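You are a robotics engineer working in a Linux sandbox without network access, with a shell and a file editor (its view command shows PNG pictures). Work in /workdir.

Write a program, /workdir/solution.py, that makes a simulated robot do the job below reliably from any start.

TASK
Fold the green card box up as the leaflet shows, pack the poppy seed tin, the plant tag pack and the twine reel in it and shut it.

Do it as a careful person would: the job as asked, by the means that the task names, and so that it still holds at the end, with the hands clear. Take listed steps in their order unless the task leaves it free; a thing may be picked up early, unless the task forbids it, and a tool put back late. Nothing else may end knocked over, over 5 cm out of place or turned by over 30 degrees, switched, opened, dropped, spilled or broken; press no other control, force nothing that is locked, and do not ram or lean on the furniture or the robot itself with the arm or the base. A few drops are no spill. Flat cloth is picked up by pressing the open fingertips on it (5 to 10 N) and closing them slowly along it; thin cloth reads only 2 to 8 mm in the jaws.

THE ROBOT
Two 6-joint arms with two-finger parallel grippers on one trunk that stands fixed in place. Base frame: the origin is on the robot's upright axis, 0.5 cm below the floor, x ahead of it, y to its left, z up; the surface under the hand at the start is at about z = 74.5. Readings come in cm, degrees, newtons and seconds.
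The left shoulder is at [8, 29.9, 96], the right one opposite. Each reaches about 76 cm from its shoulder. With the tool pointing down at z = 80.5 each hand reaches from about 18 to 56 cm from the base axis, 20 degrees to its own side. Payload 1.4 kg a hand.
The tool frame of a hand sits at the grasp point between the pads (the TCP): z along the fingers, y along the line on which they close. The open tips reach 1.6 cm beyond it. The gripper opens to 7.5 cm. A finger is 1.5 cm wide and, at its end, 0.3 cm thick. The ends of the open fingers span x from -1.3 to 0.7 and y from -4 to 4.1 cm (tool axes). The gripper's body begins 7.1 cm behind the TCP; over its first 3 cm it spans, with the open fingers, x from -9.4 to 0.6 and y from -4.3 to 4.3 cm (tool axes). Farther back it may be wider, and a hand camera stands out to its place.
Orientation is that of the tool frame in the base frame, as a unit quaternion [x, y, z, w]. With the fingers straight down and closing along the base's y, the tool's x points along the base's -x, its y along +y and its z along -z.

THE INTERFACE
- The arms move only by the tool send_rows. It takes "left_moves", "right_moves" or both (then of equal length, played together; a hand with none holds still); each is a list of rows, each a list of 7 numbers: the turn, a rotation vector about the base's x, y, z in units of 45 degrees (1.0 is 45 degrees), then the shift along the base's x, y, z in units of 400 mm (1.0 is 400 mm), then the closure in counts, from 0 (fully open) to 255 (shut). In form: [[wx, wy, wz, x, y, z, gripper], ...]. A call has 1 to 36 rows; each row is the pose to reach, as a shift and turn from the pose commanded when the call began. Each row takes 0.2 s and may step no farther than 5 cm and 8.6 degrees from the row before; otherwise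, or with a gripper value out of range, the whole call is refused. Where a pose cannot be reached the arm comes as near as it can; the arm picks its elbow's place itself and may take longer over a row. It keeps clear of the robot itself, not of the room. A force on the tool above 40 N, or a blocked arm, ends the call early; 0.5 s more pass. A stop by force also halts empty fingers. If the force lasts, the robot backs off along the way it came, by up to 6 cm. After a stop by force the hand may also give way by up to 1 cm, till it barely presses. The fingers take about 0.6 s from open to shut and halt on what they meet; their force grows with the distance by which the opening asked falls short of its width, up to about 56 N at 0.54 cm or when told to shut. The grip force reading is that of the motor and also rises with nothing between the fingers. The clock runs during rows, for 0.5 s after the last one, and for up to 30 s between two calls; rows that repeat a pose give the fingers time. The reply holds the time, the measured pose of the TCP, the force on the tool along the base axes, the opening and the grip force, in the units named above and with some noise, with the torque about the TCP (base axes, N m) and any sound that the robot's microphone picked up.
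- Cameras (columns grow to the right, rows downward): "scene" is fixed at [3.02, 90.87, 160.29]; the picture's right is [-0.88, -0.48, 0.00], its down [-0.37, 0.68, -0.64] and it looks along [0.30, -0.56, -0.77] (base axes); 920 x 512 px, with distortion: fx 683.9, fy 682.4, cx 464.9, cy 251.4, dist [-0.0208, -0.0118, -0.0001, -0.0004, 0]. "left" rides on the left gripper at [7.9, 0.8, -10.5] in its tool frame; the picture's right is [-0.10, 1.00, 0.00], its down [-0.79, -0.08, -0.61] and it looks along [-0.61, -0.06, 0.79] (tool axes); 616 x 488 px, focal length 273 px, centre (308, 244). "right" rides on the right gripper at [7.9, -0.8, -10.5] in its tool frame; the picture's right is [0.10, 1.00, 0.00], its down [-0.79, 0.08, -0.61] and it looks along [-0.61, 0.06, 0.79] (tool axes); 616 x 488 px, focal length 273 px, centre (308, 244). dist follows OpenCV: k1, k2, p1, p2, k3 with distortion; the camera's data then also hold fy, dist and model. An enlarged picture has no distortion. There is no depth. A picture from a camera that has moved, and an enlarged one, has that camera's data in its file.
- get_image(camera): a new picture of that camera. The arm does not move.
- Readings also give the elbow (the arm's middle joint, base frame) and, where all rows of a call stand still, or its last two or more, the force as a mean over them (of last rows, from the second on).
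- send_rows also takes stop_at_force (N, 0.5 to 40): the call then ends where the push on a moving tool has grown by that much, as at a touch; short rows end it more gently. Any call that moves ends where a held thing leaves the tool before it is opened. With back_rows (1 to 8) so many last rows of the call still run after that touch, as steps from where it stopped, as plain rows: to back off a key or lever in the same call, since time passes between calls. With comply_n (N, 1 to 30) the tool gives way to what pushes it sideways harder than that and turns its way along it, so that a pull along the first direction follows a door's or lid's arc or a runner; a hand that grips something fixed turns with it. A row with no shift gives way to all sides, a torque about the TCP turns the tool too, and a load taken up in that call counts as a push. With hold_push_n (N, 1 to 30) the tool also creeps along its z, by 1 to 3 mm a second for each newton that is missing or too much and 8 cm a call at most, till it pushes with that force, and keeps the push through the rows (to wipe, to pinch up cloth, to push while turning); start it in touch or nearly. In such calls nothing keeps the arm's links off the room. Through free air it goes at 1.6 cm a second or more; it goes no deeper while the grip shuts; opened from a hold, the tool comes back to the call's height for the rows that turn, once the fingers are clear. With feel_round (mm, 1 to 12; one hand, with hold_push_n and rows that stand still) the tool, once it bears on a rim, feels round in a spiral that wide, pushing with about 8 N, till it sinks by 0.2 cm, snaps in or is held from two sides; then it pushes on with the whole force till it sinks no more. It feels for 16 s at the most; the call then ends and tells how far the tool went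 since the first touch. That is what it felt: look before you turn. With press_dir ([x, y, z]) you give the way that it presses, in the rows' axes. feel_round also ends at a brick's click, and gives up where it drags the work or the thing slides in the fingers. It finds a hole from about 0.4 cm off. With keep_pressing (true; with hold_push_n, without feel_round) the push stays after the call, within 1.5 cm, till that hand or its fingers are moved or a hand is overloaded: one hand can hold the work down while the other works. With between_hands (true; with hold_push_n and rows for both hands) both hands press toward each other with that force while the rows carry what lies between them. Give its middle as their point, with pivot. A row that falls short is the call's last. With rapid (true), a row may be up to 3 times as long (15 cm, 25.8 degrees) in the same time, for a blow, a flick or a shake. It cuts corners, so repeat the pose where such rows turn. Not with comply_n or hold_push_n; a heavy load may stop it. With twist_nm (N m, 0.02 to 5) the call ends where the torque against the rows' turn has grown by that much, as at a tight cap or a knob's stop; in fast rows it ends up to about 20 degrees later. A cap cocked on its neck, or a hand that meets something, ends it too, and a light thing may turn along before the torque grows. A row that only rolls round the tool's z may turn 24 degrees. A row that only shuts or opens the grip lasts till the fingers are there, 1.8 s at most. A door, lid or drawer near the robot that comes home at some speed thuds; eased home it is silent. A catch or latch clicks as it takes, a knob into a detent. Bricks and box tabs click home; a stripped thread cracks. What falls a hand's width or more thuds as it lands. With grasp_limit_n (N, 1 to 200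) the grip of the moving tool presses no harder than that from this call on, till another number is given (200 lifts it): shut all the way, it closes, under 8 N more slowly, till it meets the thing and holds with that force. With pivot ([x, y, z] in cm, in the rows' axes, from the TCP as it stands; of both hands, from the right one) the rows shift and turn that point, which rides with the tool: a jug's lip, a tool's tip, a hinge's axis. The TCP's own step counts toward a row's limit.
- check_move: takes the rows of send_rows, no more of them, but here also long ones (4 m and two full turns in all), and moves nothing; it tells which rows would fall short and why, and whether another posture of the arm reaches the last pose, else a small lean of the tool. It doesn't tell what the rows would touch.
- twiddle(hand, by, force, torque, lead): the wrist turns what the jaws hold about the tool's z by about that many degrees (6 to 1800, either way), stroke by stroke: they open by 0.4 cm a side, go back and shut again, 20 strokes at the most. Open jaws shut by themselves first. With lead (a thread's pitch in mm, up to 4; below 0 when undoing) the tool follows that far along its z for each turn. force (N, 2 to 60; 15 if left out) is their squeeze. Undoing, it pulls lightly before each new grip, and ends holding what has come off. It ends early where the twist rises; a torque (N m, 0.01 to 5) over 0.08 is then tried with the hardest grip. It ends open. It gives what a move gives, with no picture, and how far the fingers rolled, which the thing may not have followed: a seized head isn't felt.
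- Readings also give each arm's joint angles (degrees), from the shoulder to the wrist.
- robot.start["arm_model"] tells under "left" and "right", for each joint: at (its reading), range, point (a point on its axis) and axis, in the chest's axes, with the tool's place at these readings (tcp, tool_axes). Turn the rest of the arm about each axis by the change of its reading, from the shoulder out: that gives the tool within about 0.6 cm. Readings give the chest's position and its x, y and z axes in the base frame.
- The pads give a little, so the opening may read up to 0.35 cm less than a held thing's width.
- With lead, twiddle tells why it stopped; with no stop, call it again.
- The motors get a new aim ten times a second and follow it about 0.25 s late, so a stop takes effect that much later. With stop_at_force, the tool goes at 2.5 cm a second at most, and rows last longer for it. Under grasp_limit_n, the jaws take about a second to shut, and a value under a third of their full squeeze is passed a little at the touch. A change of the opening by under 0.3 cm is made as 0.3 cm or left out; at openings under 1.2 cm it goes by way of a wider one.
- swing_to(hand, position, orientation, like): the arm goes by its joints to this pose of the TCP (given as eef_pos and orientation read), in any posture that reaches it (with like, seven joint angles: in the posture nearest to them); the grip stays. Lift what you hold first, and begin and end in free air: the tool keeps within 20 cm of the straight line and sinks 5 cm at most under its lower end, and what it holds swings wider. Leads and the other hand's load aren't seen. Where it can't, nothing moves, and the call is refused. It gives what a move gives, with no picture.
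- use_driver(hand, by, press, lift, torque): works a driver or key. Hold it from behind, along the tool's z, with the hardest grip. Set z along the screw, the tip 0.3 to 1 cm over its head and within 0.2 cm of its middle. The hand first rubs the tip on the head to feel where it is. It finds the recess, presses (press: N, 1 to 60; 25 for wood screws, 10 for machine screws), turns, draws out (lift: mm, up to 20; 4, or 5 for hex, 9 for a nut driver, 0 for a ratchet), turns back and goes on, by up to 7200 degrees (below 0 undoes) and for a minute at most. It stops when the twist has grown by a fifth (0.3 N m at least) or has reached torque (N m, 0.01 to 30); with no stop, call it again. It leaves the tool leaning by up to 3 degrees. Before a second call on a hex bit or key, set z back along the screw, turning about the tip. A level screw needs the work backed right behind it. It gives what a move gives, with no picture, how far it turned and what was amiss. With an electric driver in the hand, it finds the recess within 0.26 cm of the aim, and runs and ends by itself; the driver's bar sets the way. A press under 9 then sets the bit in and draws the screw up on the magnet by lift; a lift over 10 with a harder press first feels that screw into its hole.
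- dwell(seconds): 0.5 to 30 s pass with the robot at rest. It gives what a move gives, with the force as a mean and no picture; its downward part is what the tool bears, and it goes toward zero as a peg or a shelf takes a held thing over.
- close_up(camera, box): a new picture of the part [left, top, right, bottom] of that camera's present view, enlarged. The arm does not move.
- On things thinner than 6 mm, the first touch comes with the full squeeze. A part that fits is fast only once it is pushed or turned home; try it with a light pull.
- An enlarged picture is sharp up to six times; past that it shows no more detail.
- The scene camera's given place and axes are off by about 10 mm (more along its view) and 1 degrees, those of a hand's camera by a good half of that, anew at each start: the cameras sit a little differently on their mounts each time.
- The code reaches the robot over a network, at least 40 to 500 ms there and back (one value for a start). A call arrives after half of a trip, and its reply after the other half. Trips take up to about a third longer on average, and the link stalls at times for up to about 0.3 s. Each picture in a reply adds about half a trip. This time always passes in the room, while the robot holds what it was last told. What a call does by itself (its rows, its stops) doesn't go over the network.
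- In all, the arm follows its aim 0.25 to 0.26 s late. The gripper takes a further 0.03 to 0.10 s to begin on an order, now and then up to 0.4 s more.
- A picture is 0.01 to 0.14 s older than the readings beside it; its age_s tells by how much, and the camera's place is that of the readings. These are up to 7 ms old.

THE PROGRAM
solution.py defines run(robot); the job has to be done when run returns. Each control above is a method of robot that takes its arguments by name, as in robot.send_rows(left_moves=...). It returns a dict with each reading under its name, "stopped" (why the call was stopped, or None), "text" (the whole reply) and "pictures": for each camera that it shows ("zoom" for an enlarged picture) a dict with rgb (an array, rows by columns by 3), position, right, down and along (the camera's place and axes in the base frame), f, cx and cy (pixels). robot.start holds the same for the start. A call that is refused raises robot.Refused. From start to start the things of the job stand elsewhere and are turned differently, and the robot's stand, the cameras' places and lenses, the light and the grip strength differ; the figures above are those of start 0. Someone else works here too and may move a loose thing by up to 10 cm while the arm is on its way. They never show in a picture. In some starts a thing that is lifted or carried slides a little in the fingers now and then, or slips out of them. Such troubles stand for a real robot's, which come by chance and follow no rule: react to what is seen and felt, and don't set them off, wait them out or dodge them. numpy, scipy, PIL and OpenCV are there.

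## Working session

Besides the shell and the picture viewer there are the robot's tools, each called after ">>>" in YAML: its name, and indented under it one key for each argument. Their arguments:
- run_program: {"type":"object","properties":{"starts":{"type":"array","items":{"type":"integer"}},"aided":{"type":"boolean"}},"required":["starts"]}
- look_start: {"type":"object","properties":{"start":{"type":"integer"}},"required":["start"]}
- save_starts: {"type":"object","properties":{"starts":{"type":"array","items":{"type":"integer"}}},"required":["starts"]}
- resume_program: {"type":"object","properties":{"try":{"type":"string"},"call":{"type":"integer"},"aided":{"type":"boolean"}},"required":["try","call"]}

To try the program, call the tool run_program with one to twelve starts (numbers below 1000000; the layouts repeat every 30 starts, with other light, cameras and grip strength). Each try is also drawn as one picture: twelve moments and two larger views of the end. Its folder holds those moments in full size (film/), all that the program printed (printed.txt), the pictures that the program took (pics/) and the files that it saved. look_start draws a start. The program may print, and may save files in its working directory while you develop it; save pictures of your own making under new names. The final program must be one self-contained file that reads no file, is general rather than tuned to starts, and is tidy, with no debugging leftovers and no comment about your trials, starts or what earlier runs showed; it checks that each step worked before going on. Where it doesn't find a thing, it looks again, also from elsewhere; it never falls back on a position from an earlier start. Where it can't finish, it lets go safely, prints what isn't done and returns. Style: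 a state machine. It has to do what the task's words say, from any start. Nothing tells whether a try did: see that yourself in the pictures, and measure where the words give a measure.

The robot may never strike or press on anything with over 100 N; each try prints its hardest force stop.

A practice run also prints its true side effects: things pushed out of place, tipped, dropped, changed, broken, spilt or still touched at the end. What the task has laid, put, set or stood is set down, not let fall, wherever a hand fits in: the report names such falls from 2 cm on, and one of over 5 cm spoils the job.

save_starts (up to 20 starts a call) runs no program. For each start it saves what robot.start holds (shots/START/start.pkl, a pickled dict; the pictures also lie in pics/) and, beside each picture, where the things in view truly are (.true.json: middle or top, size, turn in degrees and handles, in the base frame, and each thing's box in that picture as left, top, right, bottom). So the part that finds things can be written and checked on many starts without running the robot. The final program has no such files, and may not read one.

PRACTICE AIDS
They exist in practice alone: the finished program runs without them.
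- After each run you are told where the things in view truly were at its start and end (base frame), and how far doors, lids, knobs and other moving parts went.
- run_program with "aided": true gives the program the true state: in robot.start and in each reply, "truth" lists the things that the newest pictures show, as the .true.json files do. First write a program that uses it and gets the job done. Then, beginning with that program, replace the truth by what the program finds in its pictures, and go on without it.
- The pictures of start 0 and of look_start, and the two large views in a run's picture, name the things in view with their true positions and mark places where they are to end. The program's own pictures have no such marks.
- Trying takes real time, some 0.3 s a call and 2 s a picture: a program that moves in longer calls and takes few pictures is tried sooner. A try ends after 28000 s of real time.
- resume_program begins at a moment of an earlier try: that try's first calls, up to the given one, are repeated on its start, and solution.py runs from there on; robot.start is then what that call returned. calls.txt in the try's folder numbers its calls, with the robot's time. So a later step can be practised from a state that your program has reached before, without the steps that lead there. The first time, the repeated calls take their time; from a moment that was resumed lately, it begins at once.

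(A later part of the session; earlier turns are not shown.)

```bash
cd /workdir; ls; wc -l dev/*.py; cat fin.py | head -60
```

```text
__pycache__
an.py
dev
fin.py
fo.py
gd.py
last.py
ld.py
lg.py
m.png
mk.py
mk.sh
mont.py
mv.py
nl.sh
nt.sh
old
pics
pk.py
rec.sh
rect.png
runs
shots
solution.py
start0
tr.py
   128 dev/aid.py
   208 dev/arm.py
    54 dev/base.py
    28 dev/cal.py
    23 dev/cal1.py
    35 dev/cal2.py
    17 dev/cal3.py
    15 dev/cal4.py
    37 dev/clear.py
   109 dev/dry.py
    54 dev/dryall.py
    21 dev/e1.py
    44 dev/e2.py
    30 dev/fitcol.py
    22 dev/flapopt.py
    53 dev/flapsearch.py
    66 dev/flat.py
   121 dev/goods.py
    37 dev/gt.py
   289 dev/job.py
    58 dev/kin.py
    27 dev/layouts.py
    17 dev/lidclear.py
    15 dev/main.py
    97 dev/model.py
   670 dev/ops.py
    26 dev/opt.py
     3 dev/rect.py
   230 dev/see.py
     9 dev/sub.py
    13 dev/t1.py
    13 dev/tips.py
    16 dev/top.py
    46 dev/vt.py
    14 dev/why.py
    24 dev/x1.py
    27 dev/x2.py
  2696 total
"""fin.py: builds the final solution.py"""
import re,io,tokenize,ast,builtins,sys
LIMIT=130
HEAD='''"""Fold the green card box up as its leaflet shows, pack the three goods in it and shut it.

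The hands' cameras keep a hinged model of the box up to date, and all ways are planned on that model.
The class Job, at the end, holds the states. Lengths are in cm, angles in degrees, forces in newtons.
"""
'''
src=HEAD+'\n\n'.join(open('dev/%s.py'%n).read().strip('\n')+'\n' for n in 'base kin model see goods arm cal ops job main'.split())
src=re.sub(r'^ *(s\.(good|grip|tray|cal)?note\(|SCORES|s\.bot\.planned\().*\n','',src,flags=re.M)
for a,b in (('    def planned(s, arm, row, way):\n        pass\n\n',''),('Job(Dev)','Job(Moves)'),('@ grip, box=box, **more','@ grip, **more')):
    assert a in src,a; src=src.replace(a,b)
L=src.split('\n')
for t in reversed(list(tokenize.generate_tokens(io.StringIO(src).readline))):
    if t.type==tokenize.NAME and t.string=='s': r,c=t.start; L[r-1]=L[r-1][:c]+'self'+L[r-1][c+1:]
src='\n'.join(L); before=ast.dump(ast.parse(src))
# join continuation lines, then wrap anew
toks=list(tokenize.generate_tokens(io.StringIO(src).readline)); spans=[]; start=None
for t in toks:
    if t.type==tokenize.NEWLINE: spans.append((start,t.start[0])); start=None
    elif start is None and t.type not in(tokenize.NL,tokenize.COMMENT,tokenize.INDENT,tokenize.DEDENT): start=t.start[0]
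def wrap(line):
    ind=len(line)-len(line.lstrip()); text=line.strip()
    T=[t for t in tokenize.generate_tokens(io.StringIO(text+'\n').readline) if t.string.strip()]
    cands=[]; stack=[]; inf=0
    for i,t in enumerate(T):
        if stack and not inf and text[t.start[1]-1]==' ' and t.type!=tokenize.COMMENT:
            prev=T[i-1].string; kind=None; ctx=text[stack[-1]:t.start[1]]
            if prev==',' and not re.search(r'(for|lambda) [\w ,()]*$',re.sub(r' in .*',':',ctx)): kind=1
            if t.string=='for': kind=0
            if t.string in('if','else','or'): kind=2
            if t.string in('and','|','&'): kind=3
            if t.string in'+-' and prev not in',:' and text[t.end[1]]==' ': kind=5
            if kind is not None: cands.append((t.start[1],tuple(stack),kind+6*len(stack)**1.5))
        inf+=(t.type==tokenize.FSTRING_START)-(t.type==tokenize.FSTRING_END)
        if t.type==tokenize.OP and t.string in'([{': stack.append(t.start[1])
        if t.type==tokenize.OP and t.string in')]}': stack.pop()
    def go(segs,cost):
        pos,col=segs[-1]
        if col+len(text)-pos<=LIMIT: return cost+(8 if len(text)-pos<14 else 0),segs
        best=(1e9,segs)
        if len(segs)<5:
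            for c,st,k in cands:
                if c>pos and col+c-pos-1<=LIMIT:
                    p0,c0=[s for s in segs if s[0]<=st[-1]][-1]; best=min(best,go(segs+[(c,c0+st[-1]-p0+1)],cost+k+10+(LIMIT-col-c+pos)*.02+(8 if c-pos<10 else 0)))
        return best
    cost,segs=go([(0,ind)],0)
    if cost>1e8: return [line],cost
    return [' '*col+text[p:q].rstrip() for (p,col),(q,_) in zip(segs,segs[1:]+[(None,0)])],cost/(len(segs)-1 or 1)
ugly=[]
for a,b in spans[::-1]:
    if '"""' in L[a-1] or L[a-1].endswith('{') or any('  # ' in l for l in L[a-1:b]): continue
    line=' '.join([L[a-1]]+[l.strip() for l in L[a:b]]); L[a-1:b],cost=wrap(line)
    if 32<cost<1e8: ugly.append('\n'.join(wrap(line)[0]))
src='\n'.join(L); tree=ast.parse(src); assert ast.dump(tree)==before
open('solution.py','w').write(src)
defined={n.id for n in ast.walk(tree) if isinstance(n,ast.Name) and isinstance(n.ctx,ast.Store)}|{n.name for n in ast.walk(tree) if isinstance(n,(ast.FunctionDef,ast.ClassDef,ast.ExceptHandler))}|{n.arg for n in ast.walk(tree) if isinstance(n,ast.arg)}|{n.asname or n.name for n in ast.walk(tree) if isinstance(n,ast.alias)}
used={n.id for n in ast.walk(tree) if isinstance(n,ast.Name) and isinstance(n.ctx,ast.Load)}; attrs={n.attr for n in ast.walk(tree) if isinstance(n,ast.Attribute) and isinstance(n.ctx,ast.Load)}
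own={n.attr for n in ast.walk(tree) if isinstance(n,ast.Attribute) and isinstance(n.value,ast.Name) and n.value.id=='self'}; stored={n.attr for n in ast.walk(tree) if isinstance(n,ast.Attribute) and isinstance(n.ctx,ast.Store)}
```

```bash
cd /workdir; cat dev/arm.py
```

```text
# ---------------------------------------------------------------- driving the arms

TIP = np.array([0.15, 0.0, 1.55])  # between the fingers' ends, in the tool's frame; all ways are planned for this point
TIP_MARKS = np.array([[0.68, -3.85, 1.52], [0.68, 3.85, 1.52]])  # the corners of the open fingers that the camera sees
LAG = np.array([0.2, 1.2, 0.8, 0.7, 0.65, 0.85])  # degrees by which friction holds each joint back
SAG = np.array([0, 0, 0.4, -0.1, 0, 0])
STIFF = np.array([73.0, 73, 73, 9.1, 9.1, 9.1])  # N m per radian
CAM_R = {hand: rot(Z, 90 + 5.585 * side) @ rot(X, -37.75) for hand, side in SIDE.items()}  # the hand camera in the tool's frame
CAM_P = {hand: np.array([7.9, 0.785 * side, -10.39]) for hand, side in SIDE.items()}


def finger_surface():
    """Points on the finger whose pad faces -y, from the middle of the pad's end."""
    pts = []
    for depth in np.arange(0, 7.01, 0.2):
        back = np.interp(depth, [0, 2, 4, 6, 7], [-0.4, -1.6, -3.0, -6.0, -9.4])
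        thick = np.interp(depth, [0, 2.5, 6.5], [0.28, 0.7, 2.5])
        for x in np.linspace(back, 0.6, 3 + int(2 * (0.6 - back))):
            pts += [(x - TIP[0], 0, -depth), (x - TIP[0], thick, -depth)]
    return np.array(pts)


FINGER = finger_surface()
HAND_HULL = np.vstack([np.mgrid[-9.4:0.7:1.25, -4.3:4.4:1.07, -7.1:-7].reshape(3, -1).T,  # the gripper's body and its camera
                       np.mgrid[6.4:10.9:1.1, -2.2:2.3:1.1, -13.6:-9.1:1.1].reshape(3, -1).T]) - TIP


class Trouble(Exception):
    """A step cannot go on as planned."""


class OutOfReach(Trouble):
    """A planned move is beyond the arm; nothing has moved."""


class Arm:
    """One arm: where its fingertips truly are, and the commands that take them along a way with a given push."""

    def __init__(s, bot, name):
        s.bot, s.name, s.side = bot, name, SIDE[name]
        s.off, s.mount = np.zeros(6), np.zeros(6)  # errors of the joint readings and of the camera's mount
        s.cmd, s.stopped = (*s.measured(), 255 * max(0, 1 - s.opening() / 7.5)), False
        s.restart()

    def opening(s):
        return s.bot.last[s.name + "_opening"]

    def measured(s):
        """The tool's pose as the robot reads it."""
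        r = s.bot.last
        return np.array(r[s.name + "_eef_pos"], float), Rot.from_quat(r[s.name + "_orientation"]).as_matrix()

    def restart(s):
        """Plan on from where the arm has got to."""
        s.aim, s.gap, s.way, s.force = s.q(), 7.5 * (1 - s.cmd[2] / 255), np.zeros(6), np.zeros(3)

    def settle(s):
        """After a stop the pose that the robot counts rows from is known only roughly; a swing to it makes it exact again."""
        if s.stopped:
            pose = dict(position=s.cmd[0].tolist(), orientation=Rot.from_matrix(s.cmd[1]).as_quat().tolist())
            joints = [*map(float, s.bot.last[s.name + "_joint angles"])]
            with contextlib.suppress(Trouble):
                s.bot.last = s.bot.call("swing_to", hand=s.name, like=joints, **pose)
                s.stopped = bool(s.bot.last["stopped"])

    def q(s):
        """The joint readings."""
        return joints_of(s.bot.last, s.name)

    def tip(s, q=None):
        """The fingertips' true place and the tool's axes, now or at other joint readings."""
        p, T = fk(s.name, (s.q() if q is None else q) + s.off)
        return p + T @ TIP, T

    def target(s):
        """The same at the end of the way last sent."""
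        return s.tip(s.aim)

    def camera(s, q=None, off=None, mount=None):
        """The hand camera's true axes and place."""
        off = s.off if off is None else off
        m = s.mount if mount is None else mount
        p, T = fk(s.name, (s.q() if q is None else q) + off)
        return T @ rotv(np.radians(m[:3])) @ CAM_R[s.name], p + T @ (CAM_P[s.name] + m[3:])

    def view(s):
        return View(s.bot.picture(s.name), *s.camera())

    def margin(s, p, T):
        """How far within the joints' limits a pose of the fingertips lies, in degrees."""
        q, m = ik(s.name, p - T @ TIP, T)
        return m if q is None else min(m, np.min(q - s.off - LOW), np.min(HIGH - q + s.off))

    def solve(s, p, T):
        """The joint readings at which the fingertips have this pose."""
        if s.margin(p, T) < -2:
            raise OutOfReach(f"the {s.name} hand cannot reach {np.round(p)}")
        return ik(s.name, p - T @ TIP, T)[0] - s.off

    def plan(s, ways, step=2.5, turn=5.5):
        """Rows (joints, gap, force) through waypoints with p, R, gap, force; 'swing' goes by the joints."""
        q, gap, force, rows = s.aim, s.gap, s.force, []
        for w in ways:
            p, R = s.tip(q)
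            p1, R1, gap1, force1 = w.get("p", p), w.get("R", R), w.get("gap", gap), np.array(w.get("force", force), float)
            rv, q1 = logr(R1 @ R.T), s.solve(p1, R1)
            n = max(w.get("n", 1), np.linalg.norm(p1 - p) / step, math.degrees(np.linalg.norm(rv)) / turn)
            if w.get("swing"):
                n = max(n / 1.3, np.abs(q1 - q).max() / 7, 1)
            n = math.ceil(n - 1e-6)
            for t in np.arange(1, n + 1) / n:
                qt = q + (q1 - q) * t if w.get("swing") else s.solve(p + (p1 - p) * t, rotv(rv * t) @ R)
                rows.append((qt, gap + (gap1 - gap) * t, force + (force1 - force) * t))
                s.bot.planned(s, rows[-1], w)
            q, gap, force = q1, gap1, force1
        return rows

    def command(s, q, gap, force):
        """The pose to ask for so that the soft joints come to q and push with that force."""
        s.way = np.clip(s.way + (q - s.aim) / 0.15, -1, 1)
        s.aim, s.gap, s.force = q, gap, force
        p, T, points, axes = fk(s.name, q, True)
        torque = (axes * np.cross(p + T @ TIP - points, force)).sum(1) / 100
        asked = q - SAG + LAG * s.way + np.degrees(torque / STIFF)
        return (*fk(s.name, np.clip(asked, LOW + 0.5, HIGH - 0.5)), 255 * (1 - gap / 7.5))

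    def shortfall(s, along, free):
        """The push that is missing to bring the fingertips to their target."""
        p, T, points, axes = fk(s.name, s.aim, True)
        J = np.cross(axes, p + T @ TIP - points)
        J, error = J @ along * free, (s.target()[0] - s.tip()[0]) @ along * free
        return np.linalg.solve((J.T / STIFF) @ J / 100 + 0.02 * np.eye(3), error)

    def move(s, *ways, step=2.5, turn=5.5, **options):
        s.bot.play({s: s.plan(ways, step, turn)}, **options)


class Bot:
    """The link to the robot."""

    def __init__(s, robot):
        s.robot, s.last, s.clicks = robot, robot.start, 0
        s.arms = s.left, s.right = Arm(s, "left"), Arm(s, "right")

    def planned(s, arm, row, way):
        pass

    def call(s, name, **args):
        try:
            reply = getattr(s.robot, name)(**args)
        except s.robot.Refused as refusal:
            raise Trouble(f"{name} was refused: {refusal}") from refusal
        s.clicks += reply.get("text", "").count("click")
        return reply

    def rows(s, steps):
        """The arguments of send_rows for steps that give each moving arm a place, axes and closure."""
        def row(arm, p, R, grip):
            return np.r_[logr(R @ arm.cmd[1].T) * 4 / math.pi, (p - arm.cmd[0]) / 40, np.clip(grip, 0, 255)].tolist()
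        return {arm.name + "_moves": [row(arm, *step[arm]) for step in steps] for arm in steps[0]}

    def cleared(s, steps):
        """The steps, bent outward where an arm would come too near the robot itself."""
        for _ in range(6):
            text = s.call("check_move", **s.rows(steps))["text"]
            short = {arm: [int(n) for rows in re.findall(arm.name + r" hand would fall short: row ([\d, ]*\d)", text) for n in rows.split(",")] for arm in steps[0]}
            if not any(short.values()):
                return steps
            for arm, rows in short.items():
                for i, step in enumerate(steps, 1):
                    share = max([0] + [1 - abs(i - row) / 5 for row in rows])
                    step[arm] = (step[arm][0] + 0.6 * share * heading(35 * arm.side), *step[arm][1:])
        raise Trouble("the way is not free: " + text)

    def play(s, plans, rest=0, **options):
        """Send planned rows.

        The rest of a call is sent anew if card has sprung from between the fingers, or after one jolt to the held box."""
        goals = [{arm: arm.command(*rows[min(i, len(rows) - 1)]) for arm, rows in plans.items()} for i in range(max(map(len, plans.values())) + rest)]
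        jolts = int(any(arm.force[2] < -9 for arm in s.arms))
        while goals:
            steps, last = [], {arm: arm.cmd for arm in goals[0]}
            for goal in goals:
                change = {arm: (goal[arm][0] - p, logr(goal[arm][1] @ R.T), goal[arm][2] - grip) for arm, (p, R, grip) in last.items()}
                n = math.ceil(max(max(1, np.linalg.norm(dp) / 4.3, math.degrees(np.linalg.norm(dr)) / 8.2) for dp, dr, _ in change.values()) - 1e-6)
                for t in np.arange(1, n + 1) / n:
                    steps.append({arm: (last[arm][0] + dp * t, rotv(dr * t) @ last[arm][1], last[arm][2] + dg * t) for arm, (dp, dr, dg) in change.items()})
                last = goal
            part, goals = s.cleared(steps[:36]), steps[36:]
            s.last = s.call("send_rows", **s.rows(part), **options)
            for arm, cmd in part[-1].items():
                arm.cmd = cmd
            if s.last["stopped"]:
                jolts -= "passed its limit" in s.last["stopped"]
                row = jolts >= 0 and re.search(r"row (\d+).*(left the tool|passed its limit)", s.last["stopped"])
                if row:
                    undone = steps[min(int(row[1]), len(steps) - 1):]
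                    goals, options = [{arm: step.get(arm, arm.cmd) for arm in s.arms} for step in undone], {}
                for arm in s.arms:
                    arm.cmd, arm.stopped = (*arm.measured(), arm.cmd[2]), True
                if not row:
                    raise Trouble(s.last["stopped"])

    def wait(s, seconds):
        s.last = s.call("dwell", seconds=seconds)

    def picture(s, camera):
        return s.call("get_image", camera=camera)["pictures"][camera]
```

```bash
cd /workdir; sed -n 1,400p dev/ops.py
```

```text
# ---------------------------------------------------------------- handling the box and the goods

NO_FORCE = np.zeros(3)
TABLE_HEIGHT = 74.5  # roughly; the cameras measure it
CARRY = 6.3  # height at which goods go over the wall
SIGHT = np.array([-0.28, 0.0, 0.96])  # a hand camera's free line of sight past the fingers


def sided(name, side):
    return name + ("+" if side > 0 else "-")


def touch(box, panel, spot, T, gap=0.0, finger=0):
    """Tip place at which a finger (+1, -1, or 0 for both shut) bears on the outer face of a panel at spot."""
    R, p = box.frame(panel)
    pts = np.vstack([FINGER * [1, f, 1] for f in ((finger,) if finger else (1, -1))]) @ T.T @ R
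    over = inside(PANELS[panel][3], pts[:, :2] + spot)
    depth = pts[over, 2].max() if over.any() else 0.0
    return p + R @ [*spot, -HALF - depth] - T[:, 1] * finger * gap / 2


class Moves:
    """Ways of the hands about the box."""

    def __init__(s, bot):
        s.bot, s.left, s.right = bot, bot.left, bot.right
        s.box, s.goods, s.rim = Box(np.eye(3), TABLE_HEIGHT * Z), {}, np.zeros((0, 3))
        s.shapes = []  # other crease angles that the box may have just now
        s.holder, s.carrying, s.calibrated = None, None, False

    def other(s, arm):
        return s.bot.left if arm is s.bot.right else s.bot.right

    def lid_turn(s):
        """How far the lid has come round from lying open: 180 degrees when it is shut."""
        return s.box.angles["back"] + s.box.angles["lid"]

    def front_bend(s):
        """How far the inner wall has come round from the front wall: 180 degrees when it is locked."""
        return s.box.angles["top"] + s.box.angles["inner"]

    def leaning(s, arm, extra):
        """A lean of the hand toward its shoulder."""
        return rot(heading(homeward(arm.name, s.box.p) + 90), extra)

    def T(s, arm, yaw, lean=0.0, toward=0.0, extra=0.0):
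        """A hand posture in the box's frame, mirrored for the right arm."""
        return s.leaning(arm, extra) @ s.box.R @ tool(yaw * arm.side, lean, toward * arm.side)

    def within_reach(s, arm, make, most=35):
        """The waypoints make(extra) for the least extra lean that brings them all within reach."""
        for extra in range(0, most, 4):
            ways = make(extra)
            if min(arm.margin(w["p"], w["R"]) for w in ways) > 6:
                return ways
        raise OutOfReach(f"the {arm.name} hand cannot reach {np.round(ways[0]['p'])}")

    def above(s, p, height):
        """The point p, raised to at least this height over the table."""
        return np.array([p[0], p[1], max(p[2], s.box.p[2] + height)])

    def over(s, arm, p, R):
        """The pose above p that is clear of the box, leaning and then drawn toward the shoulder as far as reach asks."""
        height = max(9.0, 2 + max(s.box.on(name, *corner)[2] for name in PANELS for corner in PANELS[name][3]) - s.box.p[2])
        home = homeward(arm.name, p)
        ways = [dict(p=s.above(p, height) + heading(home) * max(0, lean - 20) / 2, R=rot(heading(home + 90), min(lean, 20)) @ R) for lean in range(0, 37, 2)]
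        return next((way for way in ways if arm.margin(way["p"], way["R"]) > 4), ways[0])

    def travel(s, arm, way):
        """Waypoints that rise clear of the box, swing over and come down to way."""
        return [dict(s.over(arm, *arm.target()), force=NO_FORCE), dict(s.over(arm, way["p"], way["R"]), gap=way.get("gap", 0), swing=True), way]

    def post(s, arm, place, facing, lean):
        """Bring the open hand to place(T), leaning to the side that its camera is on."""
        def make(extra):
            T = s.leaning(arm, extra) @ tool(facing * arm.side, lean, facing * arm.side)
            return [dict(p=place(T), R=T, gap=7.5)]
        way, = s.within_reach(arm, make)
        s.let_go(arm)
        if np.linalg.norm(way["p"] - arm.target()[0]) > 2:
            arm.move(*s.travel(arm, way), rest=1, step=3.5, turn=7)
        arm.settle()

    def aim(s, arm, target, facing=125, lean=22, distance=42):
        """Bring the hand to where its camera looks past the fingers at target."""
        distance = min(distance, 9 + math.hypot(*(target - shoulder(arm.name))[:2]))
        s.post(arm, lambda T: target + T @ (TIP - CAM_P[arm.name] - distance * SIGHT), facing, lean)

    def aside(s, arm):
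        """Bring the hand out of the way, to where its camera still sees the box."""
        s.post(arm, lambda T: np.maximum(s.box.p + [-4, 23 * arm.side, 18], [31, -50, 0]), 130, 30)

    def park(s, arm, beyond=0.0):
        """Bring the hand far out to its own side."""
        s.post(arm, lambda T: np.array([30, max(32, beyond * arm.side + 22) * arm.side, 96.0]), 150, 10)

    def look(s, arm):
        """Bring the model of the box up to date with the cameras of the free hands; from elsewhere if it doesn't show."""
        before = s.box
        for facing in (125, 100, 150):
            s.aim(arm, s.box.p, facing)
            if not s.holder:
                s.aside(s.other(arm))
            views = [free.view() for free in (arm, s.other(arm)) if free is not s.holder]
            if s.see(views, HELD if s.holder else FREE if s.calibrated else UNKNOWN, s.shapes):
                if s.holder and np.linalg.norm(s.box.p - before.p) > 2.5:
                    raise Trouble("the box has moved under the holding hand")
                return
            s.box = search_box([View(s.bot.picture("scene")), *views], s.box)
        raise Trouble("the box is not to be seen")

    def see(s, views, pose, shapes):
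        """Fit the model of the box to the views; tells whether it shows in them."""
        box, share = locate_box(views, s.box, pose, (0.3, 0.15) if s.calibrated else (3, 0.7), shapes)
        if share > 0.45:
            s.box = box
        return share > 0.45

    def hold(s, arm, u, v, posture, force, brace=(0, 0), gap=0.0, alone=True):
        """Press the base on to the table with the fingertips."""
        s.let_go(arm)
        if alone:
            s.aside(s.other(arm))
        p = s.box.at(u, arm.side * v, HALF + 0.15 + gap / 2 * math.sin(math.radians(posture[1])))
        way, = s.within_reach(arm, lambda extra: [dict(p=p, R=s.T(arm, *posture, extra), gap=gap)])
        arm.move(*s.travel(arm, dict(way, p=p + 1.2 * Z)), dict(way, n=2), dict(force=-force * Z, n=2), dict(force=s.box.R @ [*brace, -force]))
        s.holder = arm

    def let_go(s, arm):
        """Lift the hand if it is holding the box down."""
        if s.holder is arm:
            s.holder = None
            arm.move(dict(force=NO_FORCE, n=2), dict(p=arm.target()[0] + 2 * Z, n=2))

    def drag(s, arms, place, turn):
        """Slide the flat blank under the fingertips to a place; two hands also turn it."""
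        shift, strokes = np.r_[place - s.box.p[:2], 0], {}
        steps = np.linspace(0, 1, 3 + int(np.linalg.norm(shift) + abs(turn) / 5))
        for arm in arms:
            places = [s.box.p + shift * t + rot(Z, turn * (t - 0.5)) @ [-5.5, 11 * arm.side * (len(arms) - 1), 0.3] for t in steps]
            T = tool(180 - 12 * arm.side, 15, 90 * arm.side)
            strokes[arm] = s.within_reach(arm, lambda extra: [dict(p=p, R=s.leaning(arm, extra) @ T) for p in places], 50)
        deeper = (0.3 if s.calibrated else 1.2) * Z
        s.bot.play({arm: arm.plan([*s.travel(arm, dict(first, p=first["p"] + 2 * Z)), dict(p=first["p"] - deeper, n=6)])
                    for arm, (first, *_) in strokes.items()})
        for arm, ways in strokes.items():
            down, stroke = (arm.tip()[0] - ways[0]["p"]) * Z, ways[-1]["p"] - ways[0]["p"]
            pull = heading(azimuth(stroke)) * min(3.8, 1.8 + 0.35 * np.linalg.norm(stroke))
            strokes[arm] = [dict(w, p=w["p"] + down, force=pull - 5 * Z) for w in ways]
            s.note("drag", arm)
        s.bot.play({arm: arm.plan(ways) for arm, ways in strokes.items()}, rest=1)
        s.bot.play({arm: arm.plan([dict(p=arm.tip()[0], force=NO_FORCE, n=2), dict(p=arm.tip()[0] + 3 * Z, n=3)]) for arm in arms})
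        s.box = s.box.moved(shift, turn)

    def prise(s, arm, panel, crease, spot, inward, posture, gap, push, lift, angle):
        """Lift a flat panel by pressing a fingertip against its cut edge and carrying that edge up."""
        spot, inward = np.array(spot), np.array(inward, float)

        def make(extra):
            T, ahead = rot(s.box.R[:, 1], -extra) @ s.T(arm, *posture), s.box.R @ [*inward, 0]
            ends = np.vstack([(FINGER[FINGER[:, 2] == 0] + [0, gap / 2, 0]) * [1, f, 1] for f in (1, -1)]) @ T.T
            ends = ends[ends[:, 2] < ends[:, 2].min() + 0.3]
            lead = ahead * (ends @ ahead).max() + Z * ends[:, 2].min()

            def way(th, along, z, force, n):
                box = s.box.but({crease: th})
                R, p = box.frame(panel)
                return dict(p=p + R @ [*(spot + inward * along), z] - lead, R=T, gap=gap, force=R @ force, n=n, axes=R)
            ways = [way(0, -0.55, 1.5, [0, 0, 0], 1), way(0, -0.55, -HALF, [0, 0, 0], 3), way(0, -0.55, -HALF, [0, 0, -4], 2),
                    way(0, 0.3, -HALF, [*inward * push, -3], 5), way(0, 0.3, -HALF, [*inward * push, 0], 4)]
            return ways + [way(th, 0.3, -HALF, [*inward * push, lift * min(1, th / 12)], 2) for th in np.arange(4, angle + 1, 4.0)]
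        ways = s.within_reach(arm, make)
        arm.move(*s.travel(arm, ways[0]))
        arm.move(*ways[1:3])
        arm.move(ways[3])
        arm.move(ways[4])
        s.note("bite", arm)
        s.follow(arm, ways[5:] + ways[-1:] * 2, 5, 3, (0, 0, 1))
        s.note("prise", arm)
        s.bot.wait(1.0)
        arm.move(dict(p=ways[-1]["p"] - s.box.R @ [*inward * 2.0, 0], force=np.zeros(3), n=3))

    def sweep(s, arm, panel, spot, states, posture, force, gap=0.0):
        """Waypoints at which a fingertip bears on spot while the box goes through these states (crease angles)."""
        states = [st if isinstance(st, dict) else {panel: st} for st in states]

        def make(extra):
            ways = []
            for state in states:
                box, th = s.box.but(state), state.get(panel)
                T, axes = s.T(arm, *(posture(th) if callable(posture) else posture), extra), box.frame(panel)[0]
                p = touch(box, panel, spot(th) if callable(spot) else spot, T, gap, -np.sign(gap * T[:, 1] @ axes[:, 2]))
                ways.append(dict(p=s.above(p, 0.35), R=T, gap=gap, force=axes[:, 2] * force, axes=axes))
            return ways
        return s.within_reach(arm, make)

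    def follow(s, arm, ways, most=5.0, chunk=3, free=(1, 1, 1)):
        """Go through waypoints in short stages, adding up to most newtons where the card holds the fingers back."""
        more = np.zeros(3)
        for i in range(0, len(ways), chunk):
            part = ways[i:i + chunk]
            axes = part[-1]["axes"]
            for _ in range(4):
                arm.move(*[dict(w, force=w["force"] + w["axes"] @ more) for w in part])
                more += 0.7 * arm.shortfall(axes, free)
                more *= min(1.0, most / (np.linalg.norm(more) + 1e-9))
                if (arm.target()[0] - arm.tip()[0]) @ axes[:, 2] < 0.6 or np.linalg.norm(more) > most - 0.01:
                    break
                part = [dict(part[-1], n=1)]
            if (arm.target()[0] - arm.tip()[0]) @ axes[:, 2] > 2.5:
                s.note("stuck", arm)
                raise Trouble("the card does not give way")

    def prise_side(s, arm):
        """Lift a side's edge so far that a finger fits under it."""
        panel = sided("side", arm.side)
        s.prise(arm, panel, panel, (-1.5, 14.39 * arm.side), (0, -arm.side), (180, 12, 90), 4.0, 11, 4.5, 40)
        s.look(arm)

    def fold_side(s, arm):
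        """Get a finger under a side and fold it so far over that it springs back to upright."""
        panel, sd = sided("side", arm.side), arm.side
        ways = s.sweep(arm, panel, (-1, 12.7 * sd), np.linspace(20, 142, 19), (180, 40, 90), 3.5)
        arm.move(*s.travel(arm, dict(p=s.box.at(-1, 15.6 * sd, 1.8), R=ways[0]["R"], gap=0)), dict(p=s.box.at(-1, 15.6 * sd, 0.6), n=3))
        if s.box.angles[panel] < 30:
            depth = min(1.2, 6.2 * math.sin(math.radians(s.box.angles[panel])) - 0.45)
            first = s.sweep(arm, panel, lambda th: (-1, sd * (14.39 - depth * math.cos(math.radians(50 - th)))), np.linspace(s.box.angles[panel], 65, 12), (180, 40, 90), 4)
            push = -s.box.R[:, 1] * sd * 4
            arm.move(dict(p=s.box.at(-1, 15.3 * sd, 0), force=-2 * Z, n=2), dict(p=s.box.at(-1, (14.5 - 0.65 * depth) * sd, 0), force=push - Z, n=4))
            s.note("under", arm)
            s.follow(arm, [dict(w, force=w["force"] - w["axes"][:, 1] * sd * 3, n=2) for w in first], 5, 2, (0, 0, 1))
            s.note("first", arm)
        arm.move(dict(ways[0], n=4, force=NO_FORCE))
        s.follow(arm, ways[1:10])
        s.follow(arm, [dict(w, force=w["axes"] @ [0, 0, 6]) for w in ways[10:] + ways[-1:] * 5], 3, 2, (0, 0, 1))
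        s.note("over", arm)
        s.bot.wait(4.0)
        arm.move(*[dict(w, force=NO_FORCE) for w in ways[:4:-2]])
        s.box = s.box.but({panel: 82})
        s.look(arm)

    def fold_front_ear(s, arm):
        panel = sided("fear", arm.side)

        def spot(th):
            return -11.0, arm.side * np.interp(th, [0, 70], [10.5, 11.5])

        def posture(th):
            yaw, toward = np.interp(th, [0, 45], [180, 222]), np.interp(th, [0, 70], [90, 155])
            return yaw, np.interp(th, [30, 75, 105], [12, 20, 10]), toward
        ways = s.sweep(arm, panel, spot, np.linspace(-15, 115, 14), posture, 0.7, 3.0)
        s.fold_ear(arm, panel, ways, 7, 72)

    def fold_back_ear(s, arm):
        panel = sided("bear", arm.side)
        ways = s.sweep(arm, panel, (10.0, arm.side * 12.0), np.linspace(-20, 152, 18), (180, 6, 90), 0.7)
        s.fold_ear(arm, panel, ways, 8, 86)

    def fold_ear(s, arm, panel, ways, back_to, rest):
        """Push an ear in, keep it there while its crease sets, and let it come back."""
        arm.move(*s.travel(arm, dict(ways[0], force=NO_FORCE)))
        s.follow(arm, ways[1:] + ways[-1:] * 2, 1, 3)
        s.note("ear", arm)
        s.bot.wait(3.0)
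        arm.move(*[dict(w, force=NO_FORCE) for w in ways[back_to:][::-1]])
        s.box = s.box.but({panel: rest})
        s.look(arm)

    def carried(s, panel, spot, T, boxes, **more):
        """Waypoints of a hand that has pinched a panel at spot, as the box goes through these states."""
        grip = s.box.frame(panel)[0].T @ T
        return [dict(p=box.on(panel, *spot), R=box.frame(panel)[0] @ grip, box=box, **more) for box in boxes]

    def pinch(s, arm, way, gap, via=()):
        """Come in from above, or along the fingers by way of other postures, and shut them on the card."""
        above = dict(p=way["p"] + 4 * Z, R=way["R"], gap=gap)
        first, *more = [dict(p=w["p"] - 4.2 * w["R"][:, 2], R=w["R"], gap=gap) for w in via] or [above]
        s.let_go(arm)
        s.park(s.other(arm))
        arm.move(*s.travel(arm, first), *more, dict(p=[way, *via][-1]["p"], n=4), dict(p=way["p"], gap=0, n=5), rest=2)
        s.note("pinch", arm)
        if not 0.08 < arm.opening() < 0.7:
            raise Trouble("the fingers have not got hold of the card")

    def unpinch(s, arm, gap, out=Z):
        """Open the fingers and draw them off the card."""
        arm.move(dict(force=NO_FORCE), dict(gap=gap, n=4), dict(p=arm.target()[0] + 4 * out, n=3))

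    def tilt_front(s, arm):
        """Break the front crease by tipping the box over it while the front wall stays on the table."""
        panel = sided("side", arm.side)
        T = rot(s.box.R[:, 0], arm.side * (s.box.angles[panel] - 90)) @ s.T(arm, 180, 18, 0)
        flat = s.box.but({"front": 0})
        ways = s.carried(panel, (-4.2, 11.2 * arm.side), T, [flat.but({"front": th}, "front") for th in np.linspace(0, 52, 12)], force=-4 * Z)
        s.pinch(arm, ways[0], 2.5)
        arm.move(*ways)
        s.note("tilt", arm)
        s.bot.wait(3.0)
        arm.move(*ways[::-1])
        s.unpinch(arm, 2.5)
        s.box = s.box.but({"front": 23})
        s.look(arm)

    def roll_front(s, arm):
        """Stand the front wall up, bend its top over the ears and stroke the inner wall down."""
        sd = arm.side
        spot, bent = (-15.3, 5.3 * sd), s.front_bend()

        def make(extra):
            T, ways = s.T(arm, 90, 33, 90, extra), []
            finger = np.sign(T[:, 1] @ s.box.R[:, 0])
            for turn in np.arange(20, 271, 10.0):
                bend = max(np.interp(turn, [20, 50], [0, np.clip(bent, 10, 75)]), turn - 90)
                top = min(0.85 * bend, 90)
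                box = s.box.but({"front": turn - bend, "top": top, "inner": bend - top})
                pad = touch(box, "inner", spot, T, 0, finger)
                reach = (s.box.R.T @ (pad - s.box.p))[0] + 6.81
                gap = 0.0 if turn < 90 else float(np.clip(reach + np.interp(turn, [180, 220], [1.0, 0]), 0, 7.5))
                normal = box.frame("inner")[0][:, 2]
                force = normal * np.interp(turn, [90, 120], [2, 4])
                if turn > 180:
                    force = -np.interp(turn, [190, 230, 270], [4.5, 5, 6]) * Z + s.box.R[:, 0] * 2
                ways.append(dict(p=s.above(pad - T[:, 1] * finger * gap / 2, 1.3 if turn < 90 else 0.3), R=T, gap=gap, force=force, n=1 + (turn > 180), axes=box.frame("inner")[0]))
            return ways
        ways = s.within_reach(arm, make)
        if bent > 75:
            # A wall that has sprung back keeps its bends: the near finger stands it up, then the far one steps on the inner wall.
            behind = [dict(ways[0], p=s.box.at(u + 3.75, spot[1], z), gap=7.5, force=NO_FORCE) for u, z in ((-12, 3.2), (-8, 3.4), (-6.8, 3.6), (-6.9, 4.4))]
            rising, bending, sinking = behind[:2], behind[2:], [dict(ways[18], force=NO_FORCE, n=5)] + ways[18:23]
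        else:
            rising, bending, sinking = ways[:8], ways[8:17], ways[17:23]
        arm.move(*s.travel(arm, dict(rising[0], p=rising[0]["p"] - s.box.R[:, 0], force=NO_FORCE)), grasp_limit_n=14)
        s.follow(arm, rising, 4, 3)
        s.holder.move(dict(p=s.holder.target()[0] + s.box.R[:, 1] * sd * 1.1, gap=4.5, n=6), rest=3, grasp_limit_n=5)
        s.note("clamp", s.holder)
        s.follow(arm, bending, 4, 3)
        s.note("bent", arm)
        s.holder.move(dict(p=s.holder.target()[0] + s.box.R[:, 1] * -sd * 0.5, gap=6.4, n=3), rest=1, grasp_limit_n=200)
        arm.move(*sinking, rest=1)
        s.note("roll", arm)
        arm.move(dict(force=-9 * Z, n=2), rest=1)
        s.note("low", arm)
        arm.move(dict(p=s.box.at(-6.3, spot[1], 0.6), force=-3 * Z, gap=0, n=6), rest=5, grasp_limit_n=200)
        s.note("squeeze", arm)
        s.box = s.box.but({"front": 90, "top": 80, "inner": 100, "side+": 89, "side-": 89, "fear+": 89, "fear-": 89})
        for squeeze in (8, 10):
            arm.move(dict(gap=0), rest=3, grasp_limit_n=squeeze)
            arm.move(dict(p=s.box.at(-6.3, spot[1], 0.3), force=-16 * Z, n=4), rest=2)
            s.note("stroke", arm)
            arm.move(dict(p=s.box.at(-6.3, spot[1], 0.9), force=-2 * Z, n=3))
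            if s.bot.clicks >= 2:
                break
            arm.move(dict(gap=1.4, force=NO_FORCE, n=3), dict(p=s.box.at(-6.3, spot[1], 1.5), n=3), dict(gap=0, n=3))
        s.hold(s.holder, 3.5, 5.5, (173, 20, 90), 12, alone=False)
        arm.move(dict(gap=3.0, force=NO_FORCE, n=4), grasp_limit_n=200)

    def lock_front(s, arm):
        """Press on the front wall's top till the tabs click into their slots."""
        T = s.T(arm, 90, 38, 160)
        p = s.box.at(-5.85, 3.0 * arm.side, 4.9) - T @ [-0.4, -0.75 * np.sign(T[:, 1] @ s.box.R[:, 0]), -2.6]
        arm.move(dict(p=s.above(arm.target()[0], 7)), dict(p=s.above(p, 7), R=T, gap=0), dict(p=p + 1.5 * Z), dict(p=p, n=2))
        for force in (8, 16, 24):
            if force < 20 or s.bot.clicks < 2:
                arm.move(dict(force=s.box.R @ [-0.2 * force, 0, -force], n=2), rest=1)
                s.note("press", arm)
        s.bot.wait(3.0)
        arm.move(dict(force=NO_FORCE, n=2), dict(p=p + 2 * Z, n=2))
        s.box = s.box.but({"top": 88, "inner": 92})

    def tilt_back(s, arm):
        """Stand the box on its back wall; half way up it is drawn near, where the wrist can lean farthest."""
        def ways(angles, places, press):
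            steps = np.linspace(0, 1, 2 + int(abs(angles[1] - angles[0]) / 4 + abs(places[1] - places[0])))
            tipped = [flat.but({"back": th}, "back") for th in np.interp(steps, (0, 1), angles)]
            shifts = [X * (place - x) + Z * 0.4 * (not press) for place in np.interp(steps, (0, 1), places)]
            boxes = [box.moved(shift) for box, shift in zip(tipped, shifts)]
            return s.carried(panel, (2.5, 12.2 * arm.side), s.T(arm, 180, 51, 180), boxes, force=-press * Z)
        panel, x, flat = sided("side", arm.side), s.box.p[0], s.box.but({"back": 0})
        start, stand = ways((0, 52), (x, x), 3), [w for w in ways((32, 89), (28.5, 28.5), 4) if arm.margin(w["p"], w["R"]) > 4]
        s.pinch(arm, start[0], 2.5)
        arm.move(*start, *ways((52, 28), (x, x), 0), *ways((28, 32), (x, 28.5), 0))
        arm.move(*stand, rest=1)
        s.bot.wait(6.0)
        s.note("tilt", arm)
        arm.move(*stand[:3:-1], *ways((45, 45), (28.5, 36), 0), *ways((45, 0), (36, 36), 0))
        s.note("down", arm)
        s.box = s.box.moved(X * (36 - x)).but({"back": 33, "lid": 0.5})
        s.unpinch(arm, 2.5)
        s.look(arm)

    def slide(s, arm, place, turn, slack=1.0):
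        """Take the box by its right side and slide it to a place and heading."""
        start, shift = azimuth(s.box.R[:, 0]), np.r_[place - s.box.p[:2], 0]
        if np.linalg.norm(shift) < slack and abs(turn - start) < 3.5 * slack:
            return
        steps = np.linspace(0, 1, 2 + int(max(abs(turn - start) / 5, np.linalg.norm(shift))))
        boxes = [s.box.moved(shift * t, (turn - start) * t) for t in steps]
        u, lean = (-2, 20) if s.lid_turn() > 60 else (0, 0)  # keep clear of an upright lid
        ways = s.within_reach(arm, lambda extra: s.carried("side-", (u, -12.2), s.T(arm, 180, lean, 180, extra), boxes))
        s.pinch(arm, ways[0], 2.5)
```

```bash
cd /workdir; cat dev/job.py
```

```text
# ---------------------------------------------------------------- the job

SLOTS = {TIN: (2.6, 4.4), PACK: (-2.3, 0.0), REEL: (2.6, -4.2)}
MOST_VISITS = collections.defaultdict(lambda: 7, place_blank=16, recover=14)
FRONT_SHAPES = [dict(front=52, top=52, inner=60), dict(front=50, top=40, inner=5), dict(front=45, top=10, inner=5)]
LID_SHAPES = [{"back": 28, "lid": 1}, {"back": 49, "lid": 42}, {"back": 88, "lid": 80}, {"back": 88, "lid": 93}]


class Job(Dev):
    """The states of the job. Each returns the state to go on with: the next one only once its step is seen to be done."""

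    def __init__(s, bot):
        super().__init__(bot)
        s.tray, s.tray_y, s.interrupted, s.presses = None, None, None, 0
        s.folded = False

    def reached(s, panel, angle):
        """Whether a crease stands at this angle; from now on each look measures it afresh."""
        s.shapes = [{panel: 2}, {panel: 45}]
        return s.box.angles[panel] > angle

    def keep_at(s, x, y, slack=3.0):
        """Keep the box square to the robot, x ahead of it and y to the left of the goods."""
        s.slide(s.left, (x, s.tray_y + y), 0, slack)

    # getting ready

    def find_blank(s):
        views = [View(s.bot.picture(camera)) for camera in ("scene", "left", "right")]
        s.box = search_box(views, Box(np.eye(3), TABLE_HEIGHT * Z))
        s.look(s.left)
        return s.find_tray

    def find_tray(s):
        """The goods lie in a row on the tray; the work keeps to the left of that row."""
        s.goods = {}
        for name in (REEL, TIN):
            if name not in s.goods:
                s.spot(name, [s.box.p - 27 * Y if s.tray is None else s.tray, s.box.p - 33 * Y])
        reel, tin = s.goods[REEL].p, s.goods[TIN].p
        s.tray, s.rim = (reel + tin) / 2, tray_rim(tin, reel)
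        s.tray_y = s.tray[1] + min(0.76 * abs(reel[1] - tin[1]), 1.6)
        s.traynote()
        return s.place_blank

    def place_blank(s):
        """Slide the blank to where both hands reach it, square to the robot."""
        turn, place = -azimuth(s.box.R[:, 0]), np.array([36.5, s.tray_y + 23.8])
        if abs(turn) > 35:
            place = np.array([38, s.tray_y + 25])
        off = np.linalg.norm(place - s.box.p[:2])
        if s.calibrated and off < 1.6 and abs(turn) < 4 and s.box.p[1] > place[1] - 0.8:
            return s.right_side
        if not s.calibrated and off < 2.5 and abs(turn) < 8:
            return s.calibrate
        if math.hypot(*(s.box.p - shoulder("right"))[:2]) > 67 and off > 2:
            s.aside(s.right)
            s.drag([s.left], place, 0)
        else:
            s.drag([s.left, s.right], place, np.clip(turn, -40, 40))
        s.aside(s.right)
        s.look(s.left)
        return s.place_blank

    def calibrate(s):
        """Look at the blank from several sides to learn each arm's errors."""
        sightings = {arm: [] for arm in s.bot.arms}

        def sight(arm, near):
            _, (view,), fitting, sought = fit_box([arm.view()], s.box, (0.001,) * 4, None, (3, 2), (40, 30, 20, 12, 8, 5, 3, 3, 3))
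            if fitting > max(30, 0.3 * sought):
                sightings[arm].append((arm.q(), view, 14 * Z if near else view.R.T @ (s.box.p - view.p)))
        for arm in s.bot.arms:
            s.aim(arm, s.box.p)
            sight(arm, False)
            for (u, v, z), posture in CALIBRATION_POSES:
                p, inward = s.box.at(u, v * arm.side, z), heading(homeward(arm.name, s.box.p)) / 4
                way, = s.within_reach(arm, lambda extra: [dict(p=p + inward * extra, R=s.T(arm, *posture, extra))], 46)
                arm.move(*s.travel(arm, dict(way, gap=7.5)), rest=1)
                sight(arm, True)
            s.aside(arm)
            sight(arm, False)
        if min(map(len, sightings.values())) < 4:
            return s.find_blank
        s.box, misfit = calibrate(sightings, s.box)
        s.calibrated = misfit < 4
        s.calnote(misfit)
        s.look(s.left)
        return s.find_tray

    # folding, in the leaflet's order

    def raise_side(s, arm):
        """Prise a side's edge off the table and fold the side up."""
        panel = sided("side", arm.side)
        for _ in range(3):
            if s.box.angles[panel] < 8:
                s.prise_side(arm)
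        if s.box.angles[panel] >= 8:
            s.fold_side(arm)

    def right_side(s):
        if s.reached("side-", 70):
            return s.left_side
        if np.linalg.norm(s.box.p[:2] - [36.5, s.tray_y + 23.8]) > 3.5 or abs(azimuth(s.box.R[:, 0])) > 10:
            return s.place_blank
        s.hold(s.left, 1.5, 3, (160, 26, 97), 24, (0, -5))
        s.raise_side(s.right)
        return s.right_side

    def left_side(s):
        if s.reached("side+", 70):
            return s.left_front_ear
        s.keep_at(36.5, 23.8, 3.5)
        s.hold(s.right, 1.5, 2.5, (170, 32, 96), 24, (0, 5))
        s.raise_side(s.left)
        return s.left_side

    def left_front_ear(s):
        if s.reached("fear+", 55):
            return s.right_front_ear
        s.keep_at(44, 20.5, 1)
        s.hold(s.right, 1.5, 2.5, (170, 32, 96), 24, (0, 5))
        s.fold_front_ear(s.left)
        return s.left_front_ear

    def right_front_ear(s):
        if s.reached("fear-", 55):
            return s.front_crease
        s.keep_at(44, 20.5)
        s.hold(s.left, 2.0, 4.0, (168, 24, 82), 27, (-7, 0))
        s.fold_front_ear(s.right)
        return s.right_front_ear

    def front_crease(s):
        if s.reached("front", 15):
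            return s.front_wall
        s.keep_at(44, 20.5)
        s.tilt_front(s.left)
        return s.front_crease

    def front_wall(s):
        """Roll the front wall over the ears; it is locked once both tabs have clicked or it stays after a second press."""
        s.shapes = FRONT_SHAPES
        upright = s.box.angles["front"] > 68
        rolled = upright and s.front_bend() > 120
        if upright and s.bot.clicks >= 2 or rolled and s.presses >= 2:
            s.box = s.box.but(dict.fromkeys(("front", "top", "inner", "fear+", "fear-"), 90))
            return s.left_back_ear
        if rolled:
            s.hold(s.left, 3.5, 5.5, (173, 20, 90), 12)
        else:
            s.keep_at(44, 20.5)
            s.hold(s.left, 4.5, 8.3, (173, 7, 263), 22, (-3, 0), 7.5)
            s.bot.clicks, s.presses = 0, 0
            s.roll_front(s.right)
        s.lock_front(s.right)
        s.presses += 1
        s.right.move(dict(p=s.box.at(-4, -12, 8)))
        s.aside(s.right)
        s.look(s.left)
        return s.front_wall

    def left_back_ear(s):
        if s.reached("bear+", 78):
            return s.right_back_ear
        s.keep_at(35, 21, 1)
        s.hold(s.right, -2.5, 4, (180, 28, 90), 10)
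        s.fold_back_ear(s.left)
        return s.left_back_ear

    def right_back_ear(s):
        if s.reached("bear-", 78):
            return s.back_wall
        s.keep_at(35, 21)
        s.hold(s.left, -2.5, 4, (180, 28, 90), 10)
        s.fold_back_ear(s.right)
        return s.right_back_ear

    def back_wall(s):
        if s.reached("back", 25):
            return s.left_wing
        s.keep_at(35, 21)
        s.tilt_back(s.left)
        return s.back_wall

    def left_wing(s):
        if s.reached("wing+", 80):
            return s.right_wing
        s.slide(s.left, (31.5, max(9, s.tray_y + 20)), 16)
        s.fold_flap(s.left, "wing+", (19.8, 11.2), -1, 157, 12, -50, 3 * Y)
        return s.left_wing

    def right_wing(s):
        if s.reached("wing-", 80):
            return s.lid_flap
        s.slide(s.left, (32.5, max(16, s.tray_y + 21)), -42)
        s.fold_flap(s.left, "wing-", (19.8, -11.2), 1, 157, -10, 0)
        return s.right_wing

    def lid_flap(s):
        if s.reached("tuck", 55):
            s.folded = True
            return s.pack_tin
        s.slide(s.left, (32.5, max(16, s.tray_y + 21)), -44)
        s.fold_flap(s.right, "tuck", (25.5, -4.5), 1, 130, -24, 8, sink=8)
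        return s.lid_flap

    # packing

    def packed(s, name):
        """Whether one of the goods is seen to lie in the box; if not, it is put there."""
        s.shapes = []
        s.slide(s.left, (35, max(10, s.tray_y + 19.5)), 0, 3)
        known = [s.goods[name].p] if name in s.goods else []
        if s.leeway(s.spot(name, known + [s.tray, s.box.p, s.box.at(0, -13), s.box.at(-10, 0)])) > 0:
            return True
        there = s.free_place(name, SLOTS[name])
        arm, take, put = s.approach(name, there)
        s.pick_up(arm, name, take)
        s.put_down(arm, name, put)
        s.goods[name] = there
        s.aside(s.right)
        s.look(s.left)
        return False

    def pack_tin(s):
        return s.pack_tags if s.packed(TIN) else s.pack_tin

    def pack_tags(s):
        return s.pack_reel if s.packed(PACK) else s.pack_tags

    def pack_reel(s):
        return s.check_goods if s.packed(REEL) else s.pack_reel

    def check_goods(s):
        """The latest look into the box must show nothing pushed into the lid's way."""
        return s.shut_lid if all(s.leeway(thing) > 0 for thing in s.goods.values()) else s.pack_tin

    # shutting

    def shut_lid(s):
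        """Bring the lid over, unless it is seen to be down."""
        s.shapes = LID_SHAPES
        if s.lid_turn() > 160:
            return s.finish if s.lid_turn() > 175 else s.press_home
        s.slide(s.left, (38, max(11.5, s.tray_y + 20)), 0, 1.5)
        s.aside(s.left)
        s.hold_front_wall(s.right)
        s.bring_lid_over(s.left)
        return s.tuck_flap

    def tuck_flap(s):
        s.tuck_in(s.left)
        s.leave_front_wall(s.right)
        s.free_flap(s.left)
        return s.press_home

    def press_home(s):
        s.press_lid(s.left)
        s.aside(s.right)
        s.look(s.left)
        return s.shut_lid

    # troubles and the end

    def recover(s):
        """Get the hands free and see how things stand, then take the interrupted step up again."""
        s.release()
        if s.interrupted != "find_blank":
            for arm in sorted(s.bot.arms, key=lambda arm: (arm.tip()[0] - s.box.p)[1] * arm.side):
                s.aside(arm)
            s.look(s.left)
        return s.shut_lid if s.interrupted in ("tuck_flap", "press_home") else getattr(s, s.interrupted)

    def finish(s):
        s.park(s.left)
        s.park(s.right)

    def give_up(s):
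        """Let go, draw the hands away and tell what is left to do."""
        for step in (s.release, s.finish):
            with contextlib.suppress(Trouble):
                step()
        done = {"fold up the box": s.folded}
        for name in SLOTS:
            done[f"pack the {name}"] = s.folded and name in s.goods and s.leeway(s.goods[name]) > -1
        done["shut the box"] = s.folded and s.lid_turn() > 175
        print("Not done:", ", ".join(step for step in done if not done[step]) or "draw the hands away")
```

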